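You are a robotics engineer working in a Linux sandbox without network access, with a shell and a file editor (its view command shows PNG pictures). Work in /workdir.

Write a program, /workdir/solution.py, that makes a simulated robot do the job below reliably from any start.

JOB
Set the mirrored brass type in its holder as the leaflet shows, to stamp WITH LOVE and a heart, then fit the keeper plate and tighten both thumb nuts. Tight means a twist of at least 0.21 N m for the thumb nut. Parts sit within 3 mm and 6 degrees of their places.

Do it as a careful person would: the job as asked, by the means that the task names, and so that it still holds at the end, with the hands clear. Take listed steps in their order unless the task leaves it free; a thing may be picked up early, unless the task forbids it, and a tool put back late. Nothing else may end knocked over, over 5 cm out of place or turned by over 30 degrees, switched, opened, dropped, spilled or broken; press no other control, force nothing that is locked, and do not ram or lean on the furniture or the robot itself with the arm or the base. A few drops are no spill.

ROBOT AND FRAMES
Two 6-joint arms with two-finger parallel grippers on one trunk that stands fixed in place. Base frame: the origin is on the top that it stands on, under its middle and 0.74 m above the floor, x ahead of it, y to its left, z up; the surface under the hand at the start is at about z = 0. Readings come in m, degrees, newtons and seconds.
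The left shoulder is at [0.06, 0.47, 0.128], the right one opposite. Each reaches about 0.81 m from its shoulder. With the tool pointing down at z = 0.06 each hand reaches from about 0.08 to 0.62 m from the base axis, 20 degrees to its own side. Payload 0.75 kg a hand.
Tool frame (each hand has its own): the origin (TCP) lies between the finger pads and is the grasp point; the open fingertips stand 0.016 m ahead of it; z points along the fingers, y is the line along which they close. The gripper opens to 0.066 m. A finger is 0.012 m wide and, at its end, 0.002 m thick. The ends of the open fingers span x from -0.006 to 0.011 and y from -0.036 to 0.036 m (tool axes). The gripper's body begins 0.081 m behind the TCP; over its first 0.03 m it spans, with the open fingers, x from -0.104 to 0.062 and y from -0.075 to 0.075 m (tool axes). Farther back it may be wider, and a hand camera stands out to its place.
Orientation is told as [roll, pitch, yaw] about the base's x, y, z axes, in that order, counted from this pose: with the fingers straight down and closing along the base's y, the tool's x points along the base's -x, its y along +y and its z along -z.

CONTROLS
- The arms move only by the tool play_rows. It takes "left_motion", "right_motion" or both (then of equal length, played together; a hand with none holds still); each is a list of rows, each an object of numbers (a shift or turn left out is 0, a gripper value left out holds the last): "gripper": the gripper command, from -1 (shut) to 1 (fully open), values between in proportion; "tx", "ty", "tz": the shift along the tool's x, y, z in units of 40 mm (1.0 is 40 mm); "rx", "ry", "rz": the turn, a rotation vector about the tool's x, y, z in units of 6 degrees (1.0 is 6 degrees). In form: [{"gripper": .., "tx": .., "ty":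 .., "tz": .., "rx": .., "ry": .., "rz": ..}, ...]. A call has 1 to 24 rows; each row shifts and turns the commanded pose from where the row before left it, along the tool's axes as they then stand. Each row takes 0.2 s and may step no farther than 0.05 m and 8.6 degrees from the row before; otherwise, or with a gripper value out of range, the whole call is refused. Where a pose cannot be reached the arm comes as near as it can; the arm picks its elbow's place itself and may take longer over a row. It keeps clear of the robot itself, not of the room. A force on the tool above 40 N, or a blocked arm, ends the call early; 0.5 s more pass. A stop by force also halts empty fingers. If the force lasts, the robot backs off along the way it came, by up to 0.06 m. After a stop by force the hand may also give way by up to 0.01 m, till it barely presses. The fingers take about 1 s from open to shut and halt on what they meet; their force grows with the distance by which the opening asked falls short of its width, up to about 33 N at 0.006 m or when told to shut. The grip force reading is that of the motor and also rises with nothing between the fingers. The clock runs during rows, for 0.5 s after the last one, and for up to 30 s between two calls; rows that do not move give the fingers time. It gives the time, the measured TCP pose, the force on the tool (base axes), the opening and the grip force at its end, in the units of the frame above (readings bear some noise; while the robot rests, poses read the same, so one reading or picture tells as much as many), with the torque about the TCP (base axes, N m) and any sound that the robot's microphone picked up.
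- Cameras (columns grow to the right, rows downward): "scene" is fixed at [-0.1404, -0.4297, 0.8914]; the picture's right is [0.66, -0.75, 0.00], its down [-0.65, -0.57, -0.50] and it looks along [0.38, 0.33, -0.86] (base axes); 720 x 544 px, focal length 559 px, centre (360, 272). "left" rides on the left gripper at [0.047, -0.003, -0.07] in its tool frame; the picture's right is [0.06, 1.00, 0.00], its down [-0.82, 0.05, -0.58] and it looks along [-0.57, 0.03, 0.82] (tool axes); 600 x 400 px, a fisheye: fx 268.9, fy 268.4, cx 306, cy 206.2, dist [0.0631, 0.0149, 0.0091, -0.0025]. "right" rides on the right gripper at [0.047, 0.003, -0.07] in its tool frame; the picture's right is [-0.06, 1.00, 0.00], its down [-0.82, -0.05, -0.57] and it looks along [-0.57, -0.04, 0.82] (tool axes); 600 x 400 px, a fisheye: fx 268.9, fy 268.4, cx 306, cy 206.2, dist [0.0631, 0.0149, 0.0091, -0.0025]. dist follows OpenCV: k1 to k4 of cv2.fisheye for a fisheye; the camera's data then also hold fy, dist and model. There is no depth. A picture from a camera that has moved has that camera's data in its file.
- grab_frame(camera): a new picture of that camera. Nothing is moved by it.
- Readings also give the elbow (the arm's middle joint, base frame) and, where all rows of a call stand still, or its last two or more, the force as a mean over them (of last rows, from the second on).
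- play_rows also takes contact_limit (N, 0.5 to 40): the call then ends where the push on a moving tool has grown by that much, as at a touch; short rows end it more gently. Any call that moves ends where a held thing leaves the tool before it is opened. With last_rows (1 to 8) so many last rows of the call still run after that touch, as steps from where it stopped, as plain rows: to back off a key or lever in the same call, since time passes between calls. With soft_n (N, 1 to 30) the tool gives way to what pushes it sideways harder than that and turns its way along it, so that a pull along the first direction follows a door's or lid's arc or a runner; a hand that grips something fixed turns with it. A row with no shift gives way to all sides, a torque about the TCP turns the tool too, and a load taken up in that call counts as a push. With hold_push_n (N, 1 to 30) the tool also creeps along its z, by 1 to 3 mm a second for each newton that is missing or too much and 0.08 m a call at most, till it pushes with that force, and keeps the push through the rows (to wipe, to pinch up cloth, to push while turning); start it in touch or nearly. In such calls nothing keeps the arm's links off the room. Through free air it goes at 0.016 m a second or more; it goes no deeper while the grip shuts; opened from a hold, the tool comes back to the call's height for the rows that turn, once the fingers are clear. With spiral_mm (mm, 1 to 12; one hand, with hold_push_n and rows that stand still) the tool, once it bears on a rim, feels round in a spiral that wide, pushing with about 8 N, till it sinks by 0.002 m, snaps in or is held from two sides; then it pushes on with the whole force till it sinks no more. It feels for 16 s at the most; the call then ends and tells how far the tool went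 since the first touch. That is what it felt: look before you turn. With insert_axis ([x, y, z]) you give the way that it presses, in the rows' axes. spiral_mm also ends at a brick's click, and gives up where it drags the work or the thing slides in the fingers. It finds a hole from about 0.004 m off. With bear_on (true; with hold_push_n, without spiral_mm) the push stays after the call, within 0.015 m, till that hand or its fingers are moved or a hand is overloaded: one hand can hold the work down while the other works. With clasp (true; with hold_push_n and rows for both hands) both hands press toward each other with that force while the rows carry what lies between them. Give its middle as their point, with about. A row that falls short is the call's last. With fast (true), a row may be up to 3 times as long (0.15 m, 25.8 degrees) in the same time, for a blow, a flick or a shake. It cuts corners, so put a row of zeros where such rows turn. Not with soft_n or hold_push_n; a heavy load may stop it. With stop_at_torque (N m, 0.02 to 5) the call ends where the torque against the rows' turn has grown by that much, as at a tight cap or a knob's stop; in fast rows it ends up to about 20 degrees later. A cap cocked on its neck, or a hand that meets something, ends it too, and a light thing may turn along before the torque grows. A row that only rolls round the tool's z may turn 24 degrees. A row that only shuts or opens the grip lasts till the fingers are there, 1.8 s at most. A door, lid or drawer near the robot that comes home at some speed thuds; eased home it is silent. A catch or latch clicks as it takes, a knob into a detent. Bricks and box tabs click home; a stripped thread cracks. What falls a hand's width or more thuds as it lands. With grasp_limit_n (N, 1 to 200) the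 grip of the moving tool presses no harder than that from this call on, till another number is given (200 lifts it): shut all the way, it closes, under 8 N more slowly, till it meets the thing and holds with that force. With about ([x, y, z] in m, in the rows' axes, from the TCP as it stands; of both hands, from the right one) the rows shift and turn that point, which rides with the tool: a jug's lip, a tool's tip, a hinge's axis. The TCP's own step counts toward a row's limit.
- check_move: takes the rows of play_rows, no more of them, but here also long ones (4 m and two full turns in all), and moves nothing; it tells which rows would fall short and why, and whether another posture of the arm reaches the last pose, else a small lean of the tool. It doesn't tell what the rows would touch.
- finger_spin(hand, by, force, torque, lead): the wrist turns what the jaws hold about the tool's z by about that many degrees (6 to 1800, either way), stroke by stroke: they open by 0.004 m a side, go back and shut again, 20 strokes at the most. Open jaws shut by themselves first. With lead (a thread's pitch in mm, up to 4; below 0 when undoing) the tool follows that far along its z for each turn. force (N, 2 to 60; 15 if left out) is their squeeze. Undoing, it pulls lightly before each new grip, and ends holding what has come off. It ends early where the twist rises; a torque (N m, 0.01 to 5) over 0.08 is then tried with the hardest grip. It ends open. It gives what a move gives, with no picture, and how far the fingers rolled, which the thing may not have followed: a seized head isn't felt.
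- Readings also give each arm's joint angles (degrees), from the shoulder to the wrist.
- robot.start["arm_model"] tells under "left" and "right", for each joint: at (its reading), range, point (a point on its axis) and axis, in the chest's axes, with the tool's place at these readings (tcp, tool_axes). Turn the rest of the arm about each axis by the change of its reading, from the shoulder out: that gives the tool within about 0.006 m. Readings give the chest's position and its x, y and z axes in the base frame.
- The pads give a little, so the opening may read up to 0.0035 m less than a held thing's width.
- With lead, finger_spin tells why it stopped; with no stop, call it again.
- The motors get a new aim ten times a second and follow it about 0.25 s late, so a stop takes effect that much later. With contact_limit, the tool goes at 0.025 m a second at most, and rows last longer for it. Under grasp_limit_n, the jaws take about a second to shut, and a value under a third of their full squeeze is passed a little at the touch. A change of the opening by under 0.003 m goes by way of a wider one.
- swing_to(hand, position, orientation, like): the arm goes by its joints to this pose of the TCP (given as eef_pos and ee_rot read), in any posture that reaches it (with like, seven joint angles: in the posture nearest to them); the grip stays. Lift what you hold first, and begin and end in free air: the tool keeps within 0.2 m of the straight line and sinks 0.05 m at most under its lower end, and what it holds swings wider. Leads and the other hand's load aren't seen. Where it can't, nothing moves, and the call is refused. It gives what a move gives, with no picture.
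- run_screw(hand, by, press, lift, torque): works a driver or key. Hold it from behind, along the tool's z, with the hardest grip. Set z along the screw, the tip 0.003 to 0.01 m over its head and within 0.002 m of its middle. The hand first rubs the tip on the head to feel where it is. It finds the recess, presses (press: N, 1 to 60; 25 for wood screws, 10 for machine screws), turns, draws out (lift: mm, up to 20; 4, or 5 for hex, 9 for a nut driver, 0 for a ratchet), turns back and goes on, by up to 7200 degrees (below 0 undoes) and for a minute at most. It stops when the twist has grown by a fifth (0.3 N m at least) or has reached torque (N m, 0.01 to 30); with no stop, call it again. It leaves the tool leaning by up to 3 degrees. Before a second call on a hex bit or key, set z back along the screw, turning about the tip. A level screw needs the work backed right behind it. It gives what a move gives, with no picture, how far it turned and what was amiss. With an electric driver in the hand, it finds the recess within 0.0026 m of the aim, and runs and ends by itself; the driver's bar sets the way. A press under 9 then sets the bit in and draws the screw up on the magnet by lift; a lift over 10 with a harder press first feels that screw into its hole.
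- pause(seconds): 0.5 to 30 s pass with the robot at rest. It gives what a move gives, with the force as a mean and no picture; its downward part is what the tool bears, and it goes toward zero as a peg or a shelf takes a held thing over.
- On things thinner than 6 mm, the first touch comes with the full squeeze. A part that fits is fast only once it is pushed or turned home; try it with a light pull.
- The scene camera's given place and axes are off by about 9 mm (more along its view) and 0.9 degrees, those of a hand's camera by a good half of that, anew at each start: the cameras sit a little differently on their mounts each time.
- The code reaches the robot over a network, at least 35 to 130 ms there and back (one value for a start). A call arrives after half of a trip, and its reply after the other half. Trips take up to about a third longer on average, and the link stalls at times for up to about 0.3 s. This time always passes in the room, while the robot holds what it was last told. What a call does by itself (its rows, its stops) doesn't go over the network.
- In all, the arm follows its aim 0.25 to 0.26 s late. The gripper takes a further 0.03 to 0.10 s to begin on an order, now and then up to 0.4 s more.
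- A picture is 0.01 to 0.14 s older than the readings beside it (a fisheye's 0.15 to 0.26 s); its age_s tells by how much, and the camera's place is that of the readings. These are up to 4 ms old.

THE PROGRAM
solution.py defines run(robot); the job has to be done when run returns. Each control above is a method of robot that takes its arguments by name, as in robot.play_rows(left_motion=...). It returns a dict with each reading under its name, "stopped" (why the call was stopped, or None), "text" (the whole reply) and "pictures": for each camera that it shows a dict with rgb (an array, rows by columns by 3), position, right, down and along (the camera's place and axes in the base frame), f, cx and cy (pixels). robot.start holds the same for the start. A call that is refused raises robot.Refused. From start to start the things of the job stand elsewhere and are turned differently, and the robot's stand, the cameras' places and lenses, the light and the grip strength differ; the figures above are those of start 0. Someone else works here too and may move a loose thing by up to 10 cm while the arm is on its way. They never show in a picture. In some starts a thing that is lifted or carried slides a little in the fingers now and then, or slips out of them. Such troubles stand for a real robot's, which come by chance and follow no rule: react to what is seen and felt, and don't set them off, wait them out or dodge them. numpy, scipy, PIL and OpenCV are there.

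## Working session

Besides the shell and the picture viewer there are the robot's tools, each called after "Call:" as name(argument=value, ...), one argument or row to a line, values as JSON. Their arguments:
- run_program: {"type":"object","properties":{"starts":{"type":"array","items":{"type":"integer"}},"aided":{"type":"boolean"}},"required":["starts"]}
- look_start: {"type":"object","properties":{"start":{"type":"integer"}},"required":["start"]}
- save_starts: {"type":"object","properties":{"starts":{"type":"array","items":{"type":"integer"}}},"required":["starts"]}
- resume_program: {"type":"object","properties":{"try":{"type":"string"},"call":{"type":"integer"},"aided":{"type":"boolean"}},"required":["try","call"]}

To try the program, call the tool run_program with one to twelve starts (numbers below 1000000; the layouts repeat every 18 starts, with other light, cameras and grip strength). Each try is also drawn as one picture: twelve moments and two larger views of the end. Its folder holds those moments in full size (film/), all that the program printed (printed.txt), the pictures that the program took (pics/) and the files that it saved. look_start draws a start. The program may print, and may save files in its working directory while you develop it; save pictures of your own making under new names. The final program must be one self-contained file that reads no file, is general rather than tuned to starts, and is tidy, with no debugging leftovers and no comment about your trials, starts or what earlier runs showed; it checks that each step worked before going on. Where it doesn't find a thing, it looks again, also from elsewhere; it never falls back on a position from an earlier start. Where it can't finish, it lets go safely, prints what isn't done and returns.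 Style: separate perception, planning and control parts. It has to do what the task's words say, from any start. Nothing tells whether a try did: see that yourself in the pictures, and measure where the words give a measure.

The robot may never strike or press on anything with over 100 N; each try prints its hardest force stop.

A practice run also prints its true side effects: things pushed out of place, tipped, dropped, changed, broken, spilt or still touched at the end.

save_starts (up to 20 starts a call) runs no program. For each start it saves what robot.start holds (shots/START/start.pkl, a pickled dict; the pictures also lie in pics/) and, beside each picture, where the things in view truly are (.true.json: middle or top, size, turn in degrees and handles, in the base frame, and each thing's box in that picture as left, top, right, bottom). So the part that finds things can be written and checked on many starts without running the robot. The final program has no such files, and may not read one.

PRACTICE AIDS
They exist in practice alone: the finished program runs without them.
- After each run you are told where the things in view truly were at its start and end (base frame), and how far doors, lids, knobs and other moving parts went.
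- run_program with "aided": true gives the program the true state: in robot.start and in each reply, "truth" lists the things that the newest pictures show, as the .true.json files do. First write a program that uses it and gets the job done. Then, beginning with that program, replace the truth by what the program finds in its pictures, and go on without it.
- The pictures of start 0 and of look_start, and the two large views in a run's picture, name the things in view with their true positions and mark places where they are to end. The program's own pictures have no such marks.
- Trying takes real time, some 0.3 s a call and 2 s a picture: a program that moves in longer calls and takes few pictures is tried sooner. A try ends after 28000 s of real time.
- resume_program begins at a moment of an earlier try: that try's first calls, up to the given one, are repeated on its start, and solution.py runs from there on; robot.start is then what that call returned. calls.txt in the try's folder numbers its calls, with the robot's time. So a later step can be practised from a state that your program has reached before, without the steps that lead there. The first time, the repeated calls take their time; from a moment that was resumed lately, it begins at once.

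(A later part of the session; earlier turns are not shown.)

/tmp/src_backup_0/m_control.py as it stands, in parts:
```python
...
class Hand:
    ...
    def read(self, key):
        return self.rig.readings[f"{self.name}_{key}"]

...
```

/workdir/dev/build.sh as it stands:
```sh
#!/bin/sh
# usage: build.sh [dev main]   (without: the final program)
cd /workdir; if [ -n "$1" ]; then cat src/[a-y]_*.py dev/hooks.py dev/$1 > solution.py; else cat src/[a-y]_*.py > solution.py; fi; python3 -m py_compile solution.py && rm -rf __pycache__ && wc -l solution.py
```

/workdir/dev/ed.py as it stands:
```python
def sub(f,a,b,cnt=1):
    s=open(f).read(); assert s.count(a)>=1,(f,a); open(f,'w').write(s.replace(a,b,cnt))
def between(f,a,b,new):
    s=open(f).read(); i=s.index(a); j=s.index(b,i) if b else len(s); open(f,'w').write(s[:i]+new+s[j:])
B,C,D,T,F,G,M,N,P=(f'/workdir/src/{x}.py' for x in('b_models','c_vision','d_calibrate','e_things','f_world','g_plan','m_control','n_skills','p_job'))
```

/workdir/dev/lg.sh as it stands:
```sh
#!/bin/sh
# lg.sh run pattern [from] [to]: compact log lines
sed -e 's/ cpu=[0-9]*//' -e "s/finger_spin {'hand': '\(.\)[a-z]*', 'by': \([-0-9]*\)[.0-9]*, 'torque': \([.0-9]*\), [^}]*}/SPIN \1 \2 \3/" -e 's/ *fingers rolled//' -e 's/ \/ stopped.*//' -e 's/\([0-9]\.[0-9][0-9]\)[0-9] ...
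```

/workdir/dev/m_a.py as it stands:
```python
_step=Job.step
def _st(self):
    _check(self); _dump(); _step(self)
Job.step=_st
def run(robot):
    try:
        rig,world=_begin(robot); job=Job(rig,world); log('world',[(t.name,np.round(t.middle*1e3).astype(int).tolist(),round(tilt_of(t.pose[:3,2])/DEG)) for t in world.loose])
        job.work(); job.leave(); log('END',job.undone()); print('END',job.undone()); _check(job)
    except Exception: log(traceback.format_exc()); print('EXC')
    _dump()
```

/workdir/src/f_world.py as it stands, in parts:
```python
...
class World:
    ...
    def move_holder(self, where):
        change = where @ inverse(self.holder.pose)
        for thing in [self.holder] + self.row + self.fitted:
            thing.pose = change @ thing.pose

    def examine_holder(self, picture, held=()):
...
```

```bash
cd /workdir; cat src/e_things.py
```

```text
# ======================================================================================
# Perception: blocks, nuts and the leaflet
# ======================================================================================

ON_TABLE = stiffness([6 * MM] * 2, 0.1 * MM, [0.1 * DEG] * 2, 10 * DEG)
LOOSELY = stiffness([5 * MM] * 2, 1.5 * MM, [6 * DEG] * 3)


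class Thing:
    """A movable thing. A block's name is None till its letter has been read."""

    def __init__(self, shape, where, name=None):
        self.shape, self.pose, self.name = shape, where, name
        self.views = []  # pictures that show it where it now is
        self.sure = False  # whether it has been told from close by
        self.confirmed = False  # whether a search has just found it where a single look had missed it

    @property
    def middle(self):
        return apply(self.pose, (0, 0, self.shape.height / 2))

    @property
    def standing(self):
        return tilt_of(self.pose[:3, 2]) < (7 if self.shape is NUT else 20) * DEG


def trust_about(where, trust, frame=None):
    """Carries an information matrix from a frame (by default the world's axes) to a thing."""
    change = adjoint(pose(where[:3, :3]) if frame is None else inverse(frame) @ where)
    return change.T @ trust @ change


def rest_poses(shape):
    """Poses in which a block rests with its middle over the origin.

    It may stand, stand on its head, lie flat or lie on its edge.
    """
    lean = math.atan2(FOOT_HALF - SHANK_HALF, shape.height - FOOT_TOP)
    poses = []
    for turn in np.eye(3), rot_x(180 * DEG), rot_z(90 * DEG) @ rot_x(90 * DEG), rot_y(90 * DEG + lean):
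        middle, corners = turn[:, 2] * shape.height / 2, shape.corners() @ turn.T
        poses.append(pose(turn, (-middle[0], -middle[1], -corners[..., 2].min())))
    return poses


def brass_vote(colours, wood):
    """From -1 to 1; glare tells nothing."""
    vote = np.clip((yellowness(colours) - wood - 0.36) / 0.14, -1, 1)
    return np.where(colours[..., 1] > 248, np.maximum(vote, 0), vote)


class Patch:
    """A square cut from a picture round a point, with cells of a fixed size at that point."""

    CELL = 1.2 * MM

    def __init__(self, picture, centre, half):
        self.picture, self.size = picture, 2 * round(half / self.CELL) + 1
        self.scale = picture.lens.focal[0] * self.CELL / length(centre - picture.camera[:3, 3])
        self.corner = picture.project(centre) - self.scale * (self.size // 2)
        self.indices = np.stack(np.meshgrid(*[np.arange(self.size)] * 2), -1)

    def cells(self, points):
        return (self.picture.project(points) - self.corner) / self.scale

    def draw(self, guesses, grow):
        """The silhouette of each guess (shape, pose): 1 on brass and 2 on a black top."""
        canvases = np.zeros((len(guesses), self.size, self.size), np.uint8)
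        boxes = {shape: shape.corners(grow) for shape in (LETTER, BLANK)}
        corners = self.cells(np.array([apply(where, boxes[shape]) for shape, where in guesses]))
        corners = np.round(corners * 16).astype(np.int32)
        for canvas, (foot, shank), (shape, where) in zip(canvases, corners, guesses):
            for group in foot, shank:
                cv2.fillConvexPoly(canvas, cv2.convexHull(group), 1, shift=4)
            if shape.black_top and (self.picture.camera[:3, 3] - where[:3, 3]) @ where[:3, 2] > shape.height:
                cv2.fillConvexPoly(canvas, shank[[1, 3, 7, 5]], 2, shift=4)
        return canvases

    def votes(self, others):
        """Votes for brass and for a letter's face; where other blocks are, nothing is told."""
        pixels = self.corner + self.scale * self.indices
        colours = self.picture.sample(pixels)
        yellow, light = yellowness(colours) - self.picture.eye.wood, colours.mean(-1)
        dark = np.minimum((0.5 - light / self.picture.light) / 0.12, (0.65 - yellow) / 0.15)
        dark = np.minimum(dark, -green_vote(colours))
        pale = np.minimum((0.2 - np.abs(yellow - 0.35)) / 0.06, 0.6)
        shown = self.picture.shows(pixels)
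        if others:
            shown &= ~self.draw([(other.shape, other.pose) for other in others], 0.3 * MM).any(0)
        return [(vote * shown).astype(np.float32) for vote in
                (brass_vote(colours, self.picture.eye.wood), np.clip(np.maximum(dark, pale), -1, 1))]


def cover_scores(picture, guesses, offsets, others):
    """How well each guess (shape, pose), shifted by each offset, covers a block in the picture.

    The score is the area in square millimetres that agrees, less the area that does not and
    less the brass just outside the silhouette. A black top counts only along with brass.
    """
    centre = np.mean([apply(where, (0, 0, shape.height / 2)) for shape, where in guesses], 0)
    inner, outer = Patch(picture, centre, 26 * MM), Patch(picture, centre, 48 * MM)
    brass, face = outer.votes(others)
    places = inner.indices.reshape(-1, 2) + (outer.cells(centre + offsets) - inner.size // 2)[:, None]
    brass, face = (cv2.remap(v, places.astype(np.float32), None, cv2.INTER_LINEAR) for v in (brass, face))
    drawn = inner.draw(guesses, -0.5 * MM)
    ring = np.array([cv2.dilate(d, np.ones((5, 5), np.uint8)) for d in drawn]) * (drawn == 0) > 0
    body, top, beyond = (mask.reshape(len(guesses), -1).astype(np.float32) @ votes.T for mask, votes in
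                         ((drawn == 1, brass), (drawn == 2, face), (ring, np.maximum(brass, 0))))
    return (body + np.minimum(top, 3 * np.maximum(body, 0)) - 1.5 * beyond) * (Patch.CELL / MM) ** 2


def best_views(pictures, point, count):
    """The nearest pictures that show the surroundings of a point, from as many sides as may be."""
    around = point + np.vstack([np.eye(3), -np.eye(3)]) * 12 * MM
    views = [p for p in pictures if p.shows(p.project(around)).sum() >= 5]
    chosen = []
    while views and len(chosen) < count:
        def merit(picture):
            ray = picture.camera[:3, 3] - point
            alike = max((unit(ray) @ unit(c.camera[:3, 3] - point) for c in chosen), default=0)
            return length(ray) * (1 + max(alike, 0) ** 8)
        chosen.append(min(views, key=merit))
        views.remove(chosen[-1])
    return chosen


def mark_rim(picture, points, normals, where, reach, cue):
    """Seeks a flat rim that is given by points and their outward normals."""
    pixels = picture.project(apply(where, points))
    along = picture.project(apply(where, points + 1e-4 * cross(UP, normals))) - pixels
    keep = picture.shows(pixels) & ((picture.camera[:3, 3] - where[:3, 3]) @ where[:3, 2] > 0)
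    return Marks(picture, points[keep], pixels[keep], unit(along[keep])[:, ::-1] * [-1, 1], reach, cue)


def mark_glyph(picture, name, where, reach):
    return mark_rim(picture, GLYPHS[name].points, GLYPHS[name].normals, where, reach,
                    lambda colours: -0.1 * brightness(colours))


def fit_glyph(pictures, block):
    """Moves a standing block onto its letter alone; gives the share of the rim that fits."""
    block.pose, share = fit_edges(lambda where, reach: [mark_glyph(p, block.name, where, reach) for p in pictures],
                                  block.pose, (2.5, 2), trust_about(block.pose, ON_TABLE))
    return share


def fit_block(pictures, block, reaches, trust):
    """Moves a block onto its edges and its letter; gives the share of the edges that fit."""
    def mark(where, reach):
        marks = []
        for picture in pictures:
            points, pixels, normals, outer = block.shape.outline(picture, where, True)
            facing = unit(picture.camera[:3, 3] - block.middle) @ where[:3, 2]
            if block.name in GLYPHS and reach <= 3 and facing > 0.6:
                outer &= points[:, 2] < block.shape.height - 0.1 * MM
                marks.append(mark_glyph(picture, block.name, where, reach))
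            marks.append(Marks(picture, points[outer], pixels[outer], normals[outer], reach, block.shape.cue))
        return marks

    block.pose, share = fit_edges(mark, block.pose, reaches, trust)
    return share


def read_letter(pictures, where, quarters=(0, 1, 2, 3), names=GLYPHS):
    """Likeness of a block's face to each letter, and the block's pose if it were that letter."""
    steps = np.arange(-20, 21) * Glyph.CELL
    face = np.stack(np.broadcast_arrays(steps[:, None], steps[None], GLYPH_TOP), -1)
    best = {name: (-1.0, where) for name in names}
    for quarter, nudge in itertools.product(quarters, (-7, 0, 7)):
        turned = where @ pose(rot_z((90 * quarter + nudge) * DEG))
        scores, total = dict.fromkeys(names, 0), 0
        for picture in pictures:
            ray = apply(inverse(turned), picture.camera[:3, 3]) - face[20, 20]
            # Only the part of the letter's plane behind which the black plate is seen counts.
            middle = 16 + np.clip(ray[:2] / ray[2], -1, 1) * (GLYPH_TOP - LETTER.height) / Glyph.CELL
            (top, left), (bottom, right) = np.clip(np.round([middle - (15, 14), middle + (16, 15)]), 0, 33).astype(int)
            light = picture.sample(picture.project(apply(turned, face[top:bottom + 8, left:right + 8]))).mean(-1)
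            weight = (unit(ray)[2] / length(ray)) ** 3
            total += weight
            for name in names:
                scores[name] += weight * cv2.matchTemplate(light, GLYPHS[name].image[top:bottom, left:right],
                                                           cv2.TM_CCOEFF_NORMED)
        for name in names:
            if scores[name].max() / total > best[name][0]:
                offset = (np.array(np.unravel_index(scores[name].argmax(), (9, 9))) - 4) * Glyph.CELL
                best[name] = float(scores[name].max() / total), turned @ shift(*offset, 0)
    return best


def alike(first, second):
    """Whether two poses of a block are nearly the same, but for half a turn about its length."""
    step = inverse(first) @ second
    return length(step[:3, 3]) < 8 * MM and step[2, 2] > 0.9 and abs(step[0, 0]) > 0.9


def search_block(pictures, seed, ground, others):
    """The block that best explains the brass round a seed, and the mean area that it explains."""
    views = best_views(pictures, seed, 5)
    if not views:
        return None, 0.0
    others = [other for other in others if length(other.middle - seed) < 90 * MM]
    places = ground_grid((-12 * MM, 13 * MM), (-12 * MM, 13 * MM), 0, 2 * MM).reshape(-1, 3) + seed
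    places[:, 2] = ground(places)
    origin = places[len(places) // 2]
    guesses = [(shape, pose(rot_z(yaw * DEG), origin) @ rest)
               for shape in (LETTER, BLANK) for kind, rest in enumerate(rest_poses(shape))
               for yaw in range(0, 360 if kind > 1 else 180, 15)]
    scores = sum(cover_scores(view, guesses, places - origin, others) for view in views)
    best, found, shares = scores.max(1), [], []
    for index in np.argsort(-best):
        shape, where = guesses[index]
        if len(found) == 5 or found and best[index] < 0.7 * best.max():
            break
        where = shift(*places[scores[index].argmax()] - origin) @ where
        if not any(b.shape is shape and alike(b.pose, where) for b in found):
            found.append(Thing(shape, where))
            shares.append(fit_block(views, found[-1], (5, 2.5), trust_about(where, ON_TABLE)))
    fitted = [(block.shape, block.pose) for block in found]
    areas = np.mean([cover_scores(view, fitted, np.zeros((1, 3)), others) for view in views], 0)[:, 0]
    choice = np.argmax(areas * (np.array(shares) + 0.5) * [1 - 0.15 * (b.pose[2, 2] < -0.9) for b in found])
    found[choice].views = views
    return found[choice], float(areas[choice])


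def find_blocks(pictures, area, ground, known):
    """Finds the blocks in an area (ranges of x and y) that are not among the known ones."""
    grid = ground_grid(*area, 0, 4 * MM)
    grid[..., 2] = ground(grid) + 9 * MM
    votes, count = 0, 0
    for picture in pictures:
        pixels = picture.project(grid)
        shown = picture.shows(pixels)
        votes = votes + (brass_vote(picture.sample(pixels), picture.eye.wood) > 0) * shown
        count = count + shown
    votes = cv2.blur((votes / (count + 0.2)).astype(np.float32), (2, 2))
    seeds = list(grid[votes > 0.5][np.argsort(-votes[votes > 0.5])])
    blocks = []
    while seeds:
        seed = seeds.pop(0)
        if any(box_distance(apply(inverse(b.pose), seed), b.shape.boxes).min() < 6 * MM for b in known + blocks):
            continue
        block, size = search_block(pictures, seed, ground, known + blocks)
        if size > 60:
            blocks.append(block)
        seeds = [s for s in seeds if length(s - seed) > 10 * MM]
    return blocks


def fit_nut(pictures, nut, reaches, trust, cue=colourfulness):
    """Moves a nut onto the rim of its top and of its bore; gives the share of them that fits."""
    angles = np.arange(36) * 10 * DEG
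    spokes = np.column_stack([np.cos(angles), np.sin(angles), np.zeros(36)])
    top = NUT.height * UP

    def mark(where, reach):
        marks = [mark_rim(p, NUT_RADIUS * spokes + top, spokes, where, reach, cue) for p in pictures]
        if reach <= 4:
            marks += [mark_rim(p, NUT_BORE * spokes[::3] + top, spokes[::3], where, reach,
                               lambda colours: 0.1 * brightness(colours)) for p in pictures]
        return marks

    nut.pose, share = fit_edges(mark, nut.pose, reaches, trust)
    return share


def search_nut(pictures, seed, board, ground):
    """The nut round a seed, flat or leaning on the edge of the board, and the share that fits."""
    views = best_views(pictures, seed, 5)
    flat = shift(seed[0], seed[1], ground(seed))
    trials = [(flat, ON_TABLE)]
    beyond = np.abs(apply(inverse(board), seed)[:2]) - BOARD[1, :2]
    for axis in np.flatnonzero((-8 * MM < beyond) & (beyond < 24 * MM) & (beyond[::-1] < 10 * MM)):
        outward = board[:3, axis] * np.sign((seed - board[:3, 3]) @ board[:3, axis])
        for lean in 18 * DEG, 30 * DEG, 43 * DEG:
            turn = rotation(cross(UP, outward) * lean)
            top = [seed[0], seed[1], NUT_RADIUS * math.sin(lean) + NUT.height * math.cos(lean)]
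            trials.append((pose(turn, top - NUT.height * turn[:, 2]), LOOSELY))
    nuts = [Thing(NUT, where, "nut") for where, _ in trials]
    shares = [fit_nut(views, nut, (10, 6, 3.5, 2), trust_about(*trial)) for nut, trial in zip(nuts, trials)]
    shares[0] += 0.06
    nuts[np.argmax(shares)].views = views
    return nuts[np.argmax(shares)], max(shares)


def find_nuts(pictures, area, board, ground, taken):
    """What looks like a nut in an area, the likeliest first; taken(points) rules places out."""
    grid = ground_grid(*area, 0, 3 * MM)
    grid[..., 2] = np.maximum(ground(grid) + NUT.height, 15 * MM)
    radii = length(ground_grid((-21 * MM, 22 * MM), (-21 * MM, 22 * MM), 0, 3 * MM))
    disc, ring = radii < 11.5 * MM, (16 * MM < radii) & (radii < 22 * MM)
    scores = cv2.filter2D(vote_map(pictures, grid, grey_vote), -1, (disc / disc.sum() - ring / ring.sum()) / 2)
    scores[taken(grid)] = 0
    found = []
    while len(found) < 5 and scores.max() > 0.33:
        best = np.unravel_index(scores.argmax(), scores.shape)
        nut, share = search_nut(pictures, grid[best].astype(float), board, ground)
        found.append((scores[best] + share, nut))
        scores[length((grid - grid[best])[..., :2]) < 24 * MM] = 0
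    return [nut for merit, nut in sorted(found, key=lambda pair: -pair[0]) if merit > 0.7]


def find_leaflet(pictures, board):
    """The pose of the leaflet, which stands behind the board, or None."""
    x, y, _ = board[:3, 3]
    grid = ground_grid((x + 0.05, x + 0.36), (y - 0.42, y + 0.42), 0, 5 * MM)
    _, foot = match_footprint(vote_map(pictures, grid, grey_vote), grid, [box(12, 210, 0, 1, x=12)],
                              np.arange(-15, 16, 2.5) * DEG, (0.1, 0.24), 12 * MM)
    views = [p for p in pictures if p.camera[0, 2] > -0.75 and p.camera[0, 3] > x - 0.2]
    where = foot @ LEAFLET_LEAN
    trust = trust_about(where, stiffness([15 * MM] * 2, 0.5 * MM, 0.2 * DEG, [3 * DEG] * 2))
    where, share = fit_shape(views, LEAFLET, where, (20, 10, 5, 3), trust)
    return where if share > 0.3 else None
```

```bash
cd /workdir; python3 - <<'E'
exec(open('dev/ed.py').read())
sub(F,'''        for thing in [self.holder] + self.row + self.fitted:
            thing.pose = change @ thing.pose
''','''        self.holder.pose = where
        for thing in self.row + self.fitted:
            thing.pose = change @ thing.pose
''')
E
grep -n "inverse(" src/*.py | grep -E "=\s.*inverse" | grep -vE "local|apply" | cut -c1-190; dev/build.sh m_f.py
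```

```text
src/a_geometry.py:82:    change = inverse(first) @ second
src/b_models.py:104:        view = inverse(picture.camera) @ where
src/b_models.py:105:        eye = inverse(view)[:3, 3]
src/c_vision.py:124:        view = inverse(self.picture.camera) @ where
src/c_vision.py:192:        self.mount = inverse(tool) @ pose(rotation(rotation_vector(axes)), data["position"])
src/c_vision.py:199:        self.base = self.foot @ step_pose(values[:6]) @ inverse(self.foot)
src/c_vision.py:214:        to_camera = adjoint(inverse(self.mount))
src/c_vision.py:235:        tool, share = fit_edges(mark, inverse(self.mount), (36, 24, 12, 5, 3),
src/c_vision.py:237:        self.mount = inverse(tool)
src/d_calibrate.py:106:            chain = np.hstack([np.eye(6), -adjoint(inverse(poses[name]) @ picture.camera)
src/e_things.py:31:    change = adjoint(pose(where[:3, :3]) if frame is None else inverse(frame) @ where)
src/e_things.py:194:    step = inverse(first) @ second
src/f_world.py:167:        change = where @ inverse(self.holder.pose)
src/f_world.py:235:    tool = picture.camera @ inverse(picture.eye.mount)
src/g_plan.py:28:        solids = [(inverse(where), corners) for where, boxes in world.solids(without) for corners in boxes]
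src/n_skills.py:117:        reached = inverse(thing.pose) @ hand.tool
src/n_skills.py:148:        hand.held.tool = inverse(thing.pose) @ hand.tool
src/n_skills.py:231:        change = inverse(block.pose) @ seen.pose
src/n_skills.py:233:        hand.held.tool = inverse(change) @ hand.held.tool
src/n_skills.py:324:            tipped = rotation_vector(seat @ before @ inverse(seat @ hand.held.tool))[0]
2545 solution.py
```

Call:
resume_program(
  try="014_start8",
  call=235,
  aided=true,
)

```text
start 8: the program ran to its end; ended at 786 s after 270 calls; force stops 0; side effects: none; picture: runs/027_start8/film.png
truly, at the start (base frame, m): steel type holder middle [0.252, 0.06, 0.027], turned -90.0 degrees; letter w type block middle [0.419, 0.278, 0.025], turned 28.0 degrees; letter i type block middle [0.419, -0.246, 0.025], turned 57.0 degrees; letter t type block middle [0.284, -0.134, 0.025], turned -26.0 degrees; letter h type block middle [0.25, -0.228, 0.025], turned 98.0 degrees; blank type block middle [0.144, 0.14, 0.013], turned 158.0 degrees; letter l type block middle [0.396, 0.081, 0.025], turned -132.0 degrees; letter o type block middle [0.432, 0.093, 0.025], turned -162.0 degrees; letter v type block middle [0.345, -0.248, 0.025], turned 144.0 degrees; letter e type block middle [0.151, 0.023, 0.017], turned 32.0 degrees; heart type block middle [0.377, 0.288, 0.025], turned -98.0 degrees; black keeper plate middle [0.34, 0.06, 0.023], turned -90.0 degrees; thumb nut middle [0.431, 0.03, 0.015], turned -44.0 degrees; thumb nut middle [0.445, -0.116, 0.012], turned -63.0 degrees; letter n type block middle [0.295, 0.26, 0.025], turned -90.0 degrees; letter s type block middle [0.35, 0.26, 0.025], turned -90.0 degrees
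truly, at the end (base frame, m): steel type holder middle [0.252, 0.062, 0.027], turned -90.0 degrees; letter w type block middle [0.252, -0.003, 0.039], turned -90.0 degrees; letter i type block middle [0.252, 0.011, 0.039], turned 90.0 degrees; letter t type block middle [0.252, 0.025, 0.039], turned -90.0 degrees; letter h type block middle [0.252, 0.04, 0.039], turned 90.0 degrees; blank type block middle [0.252, 0.054, 0.035], turned 90.0 degrees; letter l type block middle [0.252, 0.069, 0.039], turned -90.0 degrees; letter o type block middle [0.252, 0.083, 0.039], turned 90.0 degrees; letter v type block middle [0.252, 0.097, 0.039], turned -90.0 degrees; letter e type block middle [0.251, 0.112, 0.039], turned -90.0 degrees; heart type block middle [0.251, 0.126, 0.039], turned -90.0 degrees; black keeper plate middle [0.251, 0.061, 0.032], turned -89.0 degrees; thumb nut middle [0.252, 0.174, 0.041], turned -101.0 degrees; thumb nut middle [0.252, -0.05, 0.041], turned -79.0 degrees; letter a type block middle [0.24, 0.291, 0.025], turned -90.0 degrees; letter n type block middle [0.295, 0.261, 0.025], turned -90.0 degrees
END []
```

```bash
cd /workdir; W=210 dev/lg.sh 027_start8 'TRUTH|SETBACK|nut|pulled|holder|steer|held|END|misses|strokes' 235 600 | uniq | cut -c1-210 | head -90
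```

```text
[242 t=358] steer [ 0. 0.6 -1. ] [ 0.49 1.96 -0.71] [ 0.36 -0.4 0.25] 3.5
[243 t=360] steer [-0.2 0.06 -1. ] [ 0.39 1.64 -0.63] [ 0.46 -0.1 0.46] 3.1
[244 t=361] steer [-0.35 -0.36 -1. ] [ 0.57 0.98 -0.83] [ 0.37 -0.02 -0.04] 1.6
[247 t=364] TRUTH [-0.6 -0.9 -1.2 -1.5 -1.9 -2.1 -2.4 -2.8 -3. -3.4] H[252,60,27]-90/0 K[340,60,23]-90/0 N[431,30,15]-44/0 N[445,-116,12]-62/43
[251 t=370] holder [ 0.16 0.26 0.02 0.02 -0.02 -0.19] 0.98 1.97 0
[251 t=370] misses -0.5 -0.7 -1.1 -1.6 - -1.9 -2.4 -2.7 -2.9 -3.7
[251 t=370] holder [-0. -0.39 0.31 -0.03 -0.03 0.22] 0.76 1.59 0
[251 t=370] misses -0.2 -0.7 -1.1 -1.5 - -2.0 -2.4 -2.9 -3.2 -
[253 t=373] holder [ 0.17 -0.63 -0.03 -0.03 0.01 -0.03] 0.75 1.52 0
[257 t=378] steer [ 0. 0.6 -1. ] [ 0.59 -0.23 -2.02] [ 0.06 0.03 -0.2 ] 4.4
[258 t=380] steer [-0.24 0.93 -1. ] [-0.05 0.83 -1.83] [-0.04 0.13 -0.3 ] 2.2
[264 t=388] holder [ 0.18 -0.21 -0.09 -0.01 -0.01 -0.14] 0.99 1.98 0
[264 t=388] misses -0.3 -0.8 -0.9 0.2 - -0.3 -0.7 -1.1 -1.4 -2.3
[264 t=388] holder [ 0.21 -0.55 0.19 -0.03 -0.03 0.16] 0.7 1.44 0
[264 t=388] misses -0.3 -0.8 -1.0 0.2 - -0.4 -0.9 -1.3 -1.7 -
[266 t=392] holder [ 0.15 -0.45 -0.25 -0.04 0.03 -0.04] 0.75 1.48 0
[270 t=397] steer [ 0. 0.6 -1. ] [-0.24 -0.47 -1.43] [-0.2 0.06 -0.02] 4.8
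[271 t=398] steer [ 0.1 1.03 -1. ] [-0.28 -0.18 -1.53] [-0.2 -0.03 -0.02] 5.9
[272 t=400] steer [ 0.21 1.34 -1. ] [-0.01 0.74 -0.94] [-0.21 0.16 0.18] -0.8
[278 t=408] holder [ 0.11 -0.2 -0.05 -0.02 -0.01 -0.15] 0.96 1.93 0
[278 t=408] misses -0.3 -0.7 -1.0 0.1 - -0.3 -0.7 -0.9 0.4 -0.5
[278 t=408] holder [-0.2 -0.3 0.27 -0. -0.03 0.23] 0.67 1.42 0
[278 t=408] misses -0.3 -0.8 -1.1 0.1 - -0.4 -0.8 -1.2 0.3 -
[279 t=408] TRUTH [-0.6 -0.9 -1.2 0.5 0.2 -0.1 -0.4 -0.8 -0. 0.6] H[252,60,27]-90/0 K[340,60,23]-90/0 N[431,30,15]-44/0 N[445,-116,12]-62/43
[287 t=420] held True [-0.12 -0.19 1.34 -0.05 0.46 -0.03]
[291 t=426] steer [0 0 0] [-0.29 -0.89 -0.12] [-0.14 -0.13 0.19] 0.4
[293 t=430] steer [ 0. -0.21 11. ] [0.04 0.32 9.31] [0.05 0.06 0.01] 0.1
[294 t=432] steer [ 0. -0.21 1. ] [ 0.04 -0.22 1.88] [-0.25 0.06 0.11] 4.9
[297 t=435] TRUTH [-0.6 -0.9 -1.2 0.5 0.2 -0.1 -0.4 -0.8 -0. -0.4] H[252,60,27]-90/0 K[252,59,33]-89/0 N[431,30,15]-44/0 N[445,-116,12]-62/43
[301 t=442] holder [-0.05 -0. -0.17 0.01 -0.02 -0.12] 0.62 1.34 0
[301 t=442] misses -0.5 -0.8 -1.0 0.2 - -0.3 -0.6 -0.9 0.4 -0.4
[301 t=442] holder [ 0.68 0.12 0.05 -0. 0.01 0.38] 0.72 1.35 0
[301 t=442] misses -0.8 -1.2 -1.4 -0.2 - -0.7 -1.0 -1.4 -0.1 -1.0
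[302 t=442] TRUTH [-0.6 -0.9 -1.2 0.5 0.2 -0.1 -0.4 -0.8 -0. -0.4] H[252,60,27]-90/0 K[252,59,33]-89/0 N[431,30,15]-44/0 N[445,-116,12]-62/43
[305 t=451] approach nut nut True True [-5.7 1.25 7.4 -1.92 37.88 7.1 ]
[307 t=454] pick nut right ease 1.00 open 43 lean 2 err [ 0.02 0.32 -0.08 -0.07 0.05 0.22]
[311 t=462] held True [ 0.97 0.31 0.39 1.57 -1.84 0.57]
[313 t=465] put nut [ 255. -135. 8.] [ 0.87 -0.01 -0.43 0.08 0.2 -0.06]
[316 t=468] TRUTH [-0.6 -0.9 -1.2 0.5 0.2 -0.1 -0.4 -0.8 -0. -0.4] H[252,60,27]-90/0 K[252,59,33]-89/0 N[431,30,15]-44/0 N[255,-131,15]-55/0
[318 t=471] approach nut nut True True [ 0.74 0.04 0.01 0.01 -0. 9.87]
[320 t=475] pick nut right ease 1.00 open 43 lean 0 err [-0.81 0.52 -0.49 0.1 -0.12 -0.12]
[324 t=480] held True [ 0.75 0.34 -0.16 1.11 1.97 -0.04]
[324 t=480] holder [ 0.16 -0.24 0. 0. 0. -0.09] 0.65 1.21 0
[325 t=482] steer [0 0 4] [ 0.12 -0.1 6.01] [ 0.29 -0.45 0.3 ] 1.4
[326 t=482] steer [0 0 4] [ 0.41 -1.05 4.65] [-0.35 0.02 0.05] -0.2
[327 t=483] steer [0 0 4] [1.24 0.91 4.18] [ 0.16 0.02 -0.23] -0.6
[328 t=484] steer [0 0 4] [-0.78 -0.32 2.77] [-0.16 0.26 -0.14] -0.8
[329 t=486] steer [ 0. 0. -5.5] [-0.55 -0.18 -0.73] [ 0.19 -0.11 -0.07] 12.1
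[330 t=487] steer [ 0. 0. -5.5] [ 0.86 0.08 -0.42] [ 0.35 -0.22 -0.06] 10.7
[331 t=489] steer [ 1.2 0. -5.5] [ 2.58 0.82 -0.54] [ 0.53 -0.11 0.04] 9.4
[332 t=491] steer [-0.97 0.71 -5.5 ] [-1.81 0.45 -4.61] [-0.06 -0.29 0.05] 1.3
[335 t=493] TRUTH [-0.6 -0.9 -1.2 0.5 0.2 -0.1 -0.4 -0.8 1. 0.6] H[252,60,27]-90/0 K[252,59,33]-89/0 N[431,30,15]-44/0 N[253,-52,47]-59/0
[335 t=493] strokes right -120 105
[337 t=496] holder [-0.51 -0.19 0.04 -0. -0.01 -0.1 ] 0.54 1.04 0
[337 t=496] nut [0.69 0.69 0.69 0.69 0.6 ] [0.59 0.46 0.11]
[399 t=610] holder [-1.77 1.3 -0.04 0. -0. 0.17] 0.58 0.97 0
[399 t=610] nut [0.73 0.69 0.77 0.62 0.67] [0.83 0.36 0.27]
[405 t=616] pulled [0.25 0.33 0.35] 25.1
[407 t=618] TRUTH [-0.6 -1. -1.2 -0.5 -0.8 -1.1 -1.4 -1.8 -0. -0.4] H[252,62,27]-90/0 K[252,61,32]-90/0 N[431,31,15]-44/0 N[252,-50,41]-79/0
[411 t=632] approach nut nut True True [ 0.48 0.62 0.04 -0.02 0.02 4.69]
[413 t=636] pick nut left ease 1.00 open 43 lean 20 err [-0.35 0.39 -0.39 0.03 -0.26 -0.06]
[417 t=642] held False [ 0. 0. -0. 0. 0. 0.]
[419 t=646] put nut [180. 210. 0.] [-0.65 0.17 -0.32 -0.11 -0.17 -0.19]
[422 t=649] TRUTH [-0.6 -1. -1.2 -0.5 -0.8 -1.1 -1.4 -1.8 -0. -0.4] H[252,62,27]-90/0 K[252,61,32]-90/0 N[174,214,7]-52/0 N[252,-50,41]-79/0
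[424 t=651] approach nut nut True True [-1.81 0.56 0. -0. 0. 0.96]
[426 t=655] pick nut left ease 1.00 open 43 lean 0 err [-0.41 -0.34 -1. 0.1 -0.06 0.02]
[430 t=660] held True [ 0.41 0.15 0.4 -0.13 -0.89 -0.1 ]
[430 t=660] holder [ 0.78 0.53 -0.05 -0.04 0. 0.01] 0.77 1.35 0
[431 t=662] steer [0 0 4] [ 1.3 -0.41 5.61] [-0.12 -0.27 0.01] 1.9
[432 t=663] steer [0 0 4] [ 0.4 -0.1 4.08] [-0.08 -0.18 -0.09] 0.5
[433 t=664] steer [ 0. 0. -5.5] [ 1.02 -0.51 0.29] [-0.22 -0.45 -0.09] 16.2
[434 t=666] steer [ 0. 0. -5.5] [-0.85 -1.64 -4.47] [-0.09 -0.4 -0.3 ] 4.1
[437 t=669] TRUTH [-0.6 -1. -1.2 -0.5 -0.8 -0.1 -0.4 -0.8 -0. -0.4] H[252,62,27]-90/0 K[252,61,32]-90/0 N[252,174,47]-81/0 N[252,-50,41]-79/0
[437 t=669] strokes left -120 105
[439 t=672] holder [-0.6 0.03 0.2 0.07 -0.01 -0.32] 0.69 1.25 0
[439 t=672] nut [0.69 0.73 0.69 0.69 0.25] [-0.22 1.4 0.25]
[495 t=774] holder [-0.79 0.08 0.33 0.1 -0.02 -0.23] 0.78 1.36 0
[495 t=774] nut [0.81 0.83 0.79 0.81 0.15] [-0.14 1.41 0.28]
[501 t=780] pulled [0.13 0.35 0.41] 24.9
[505 t=786] END [] [-0.6 -1. -1.2 -0.5 -0.8 -0.1 -0.4 -0.8 -0. -0.4] H[252,62,27]-90/0 K[251,61,32]-89/0 N[252,174,41]-101/0 N[252,-50,41]-79/0
```

```bash
cd /workdir; dev/build.sh m_a.py; free -m | head -2; df -h /workdir | tail -1; du -sh runs
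```

```text
2535 solution.py
               total        used        free      shared  buff/cache   available
Mem:            3987         280        3798          13          64        3706
/dev/vda        252G  4.5G   77G   6% /
2.0G	runs
```

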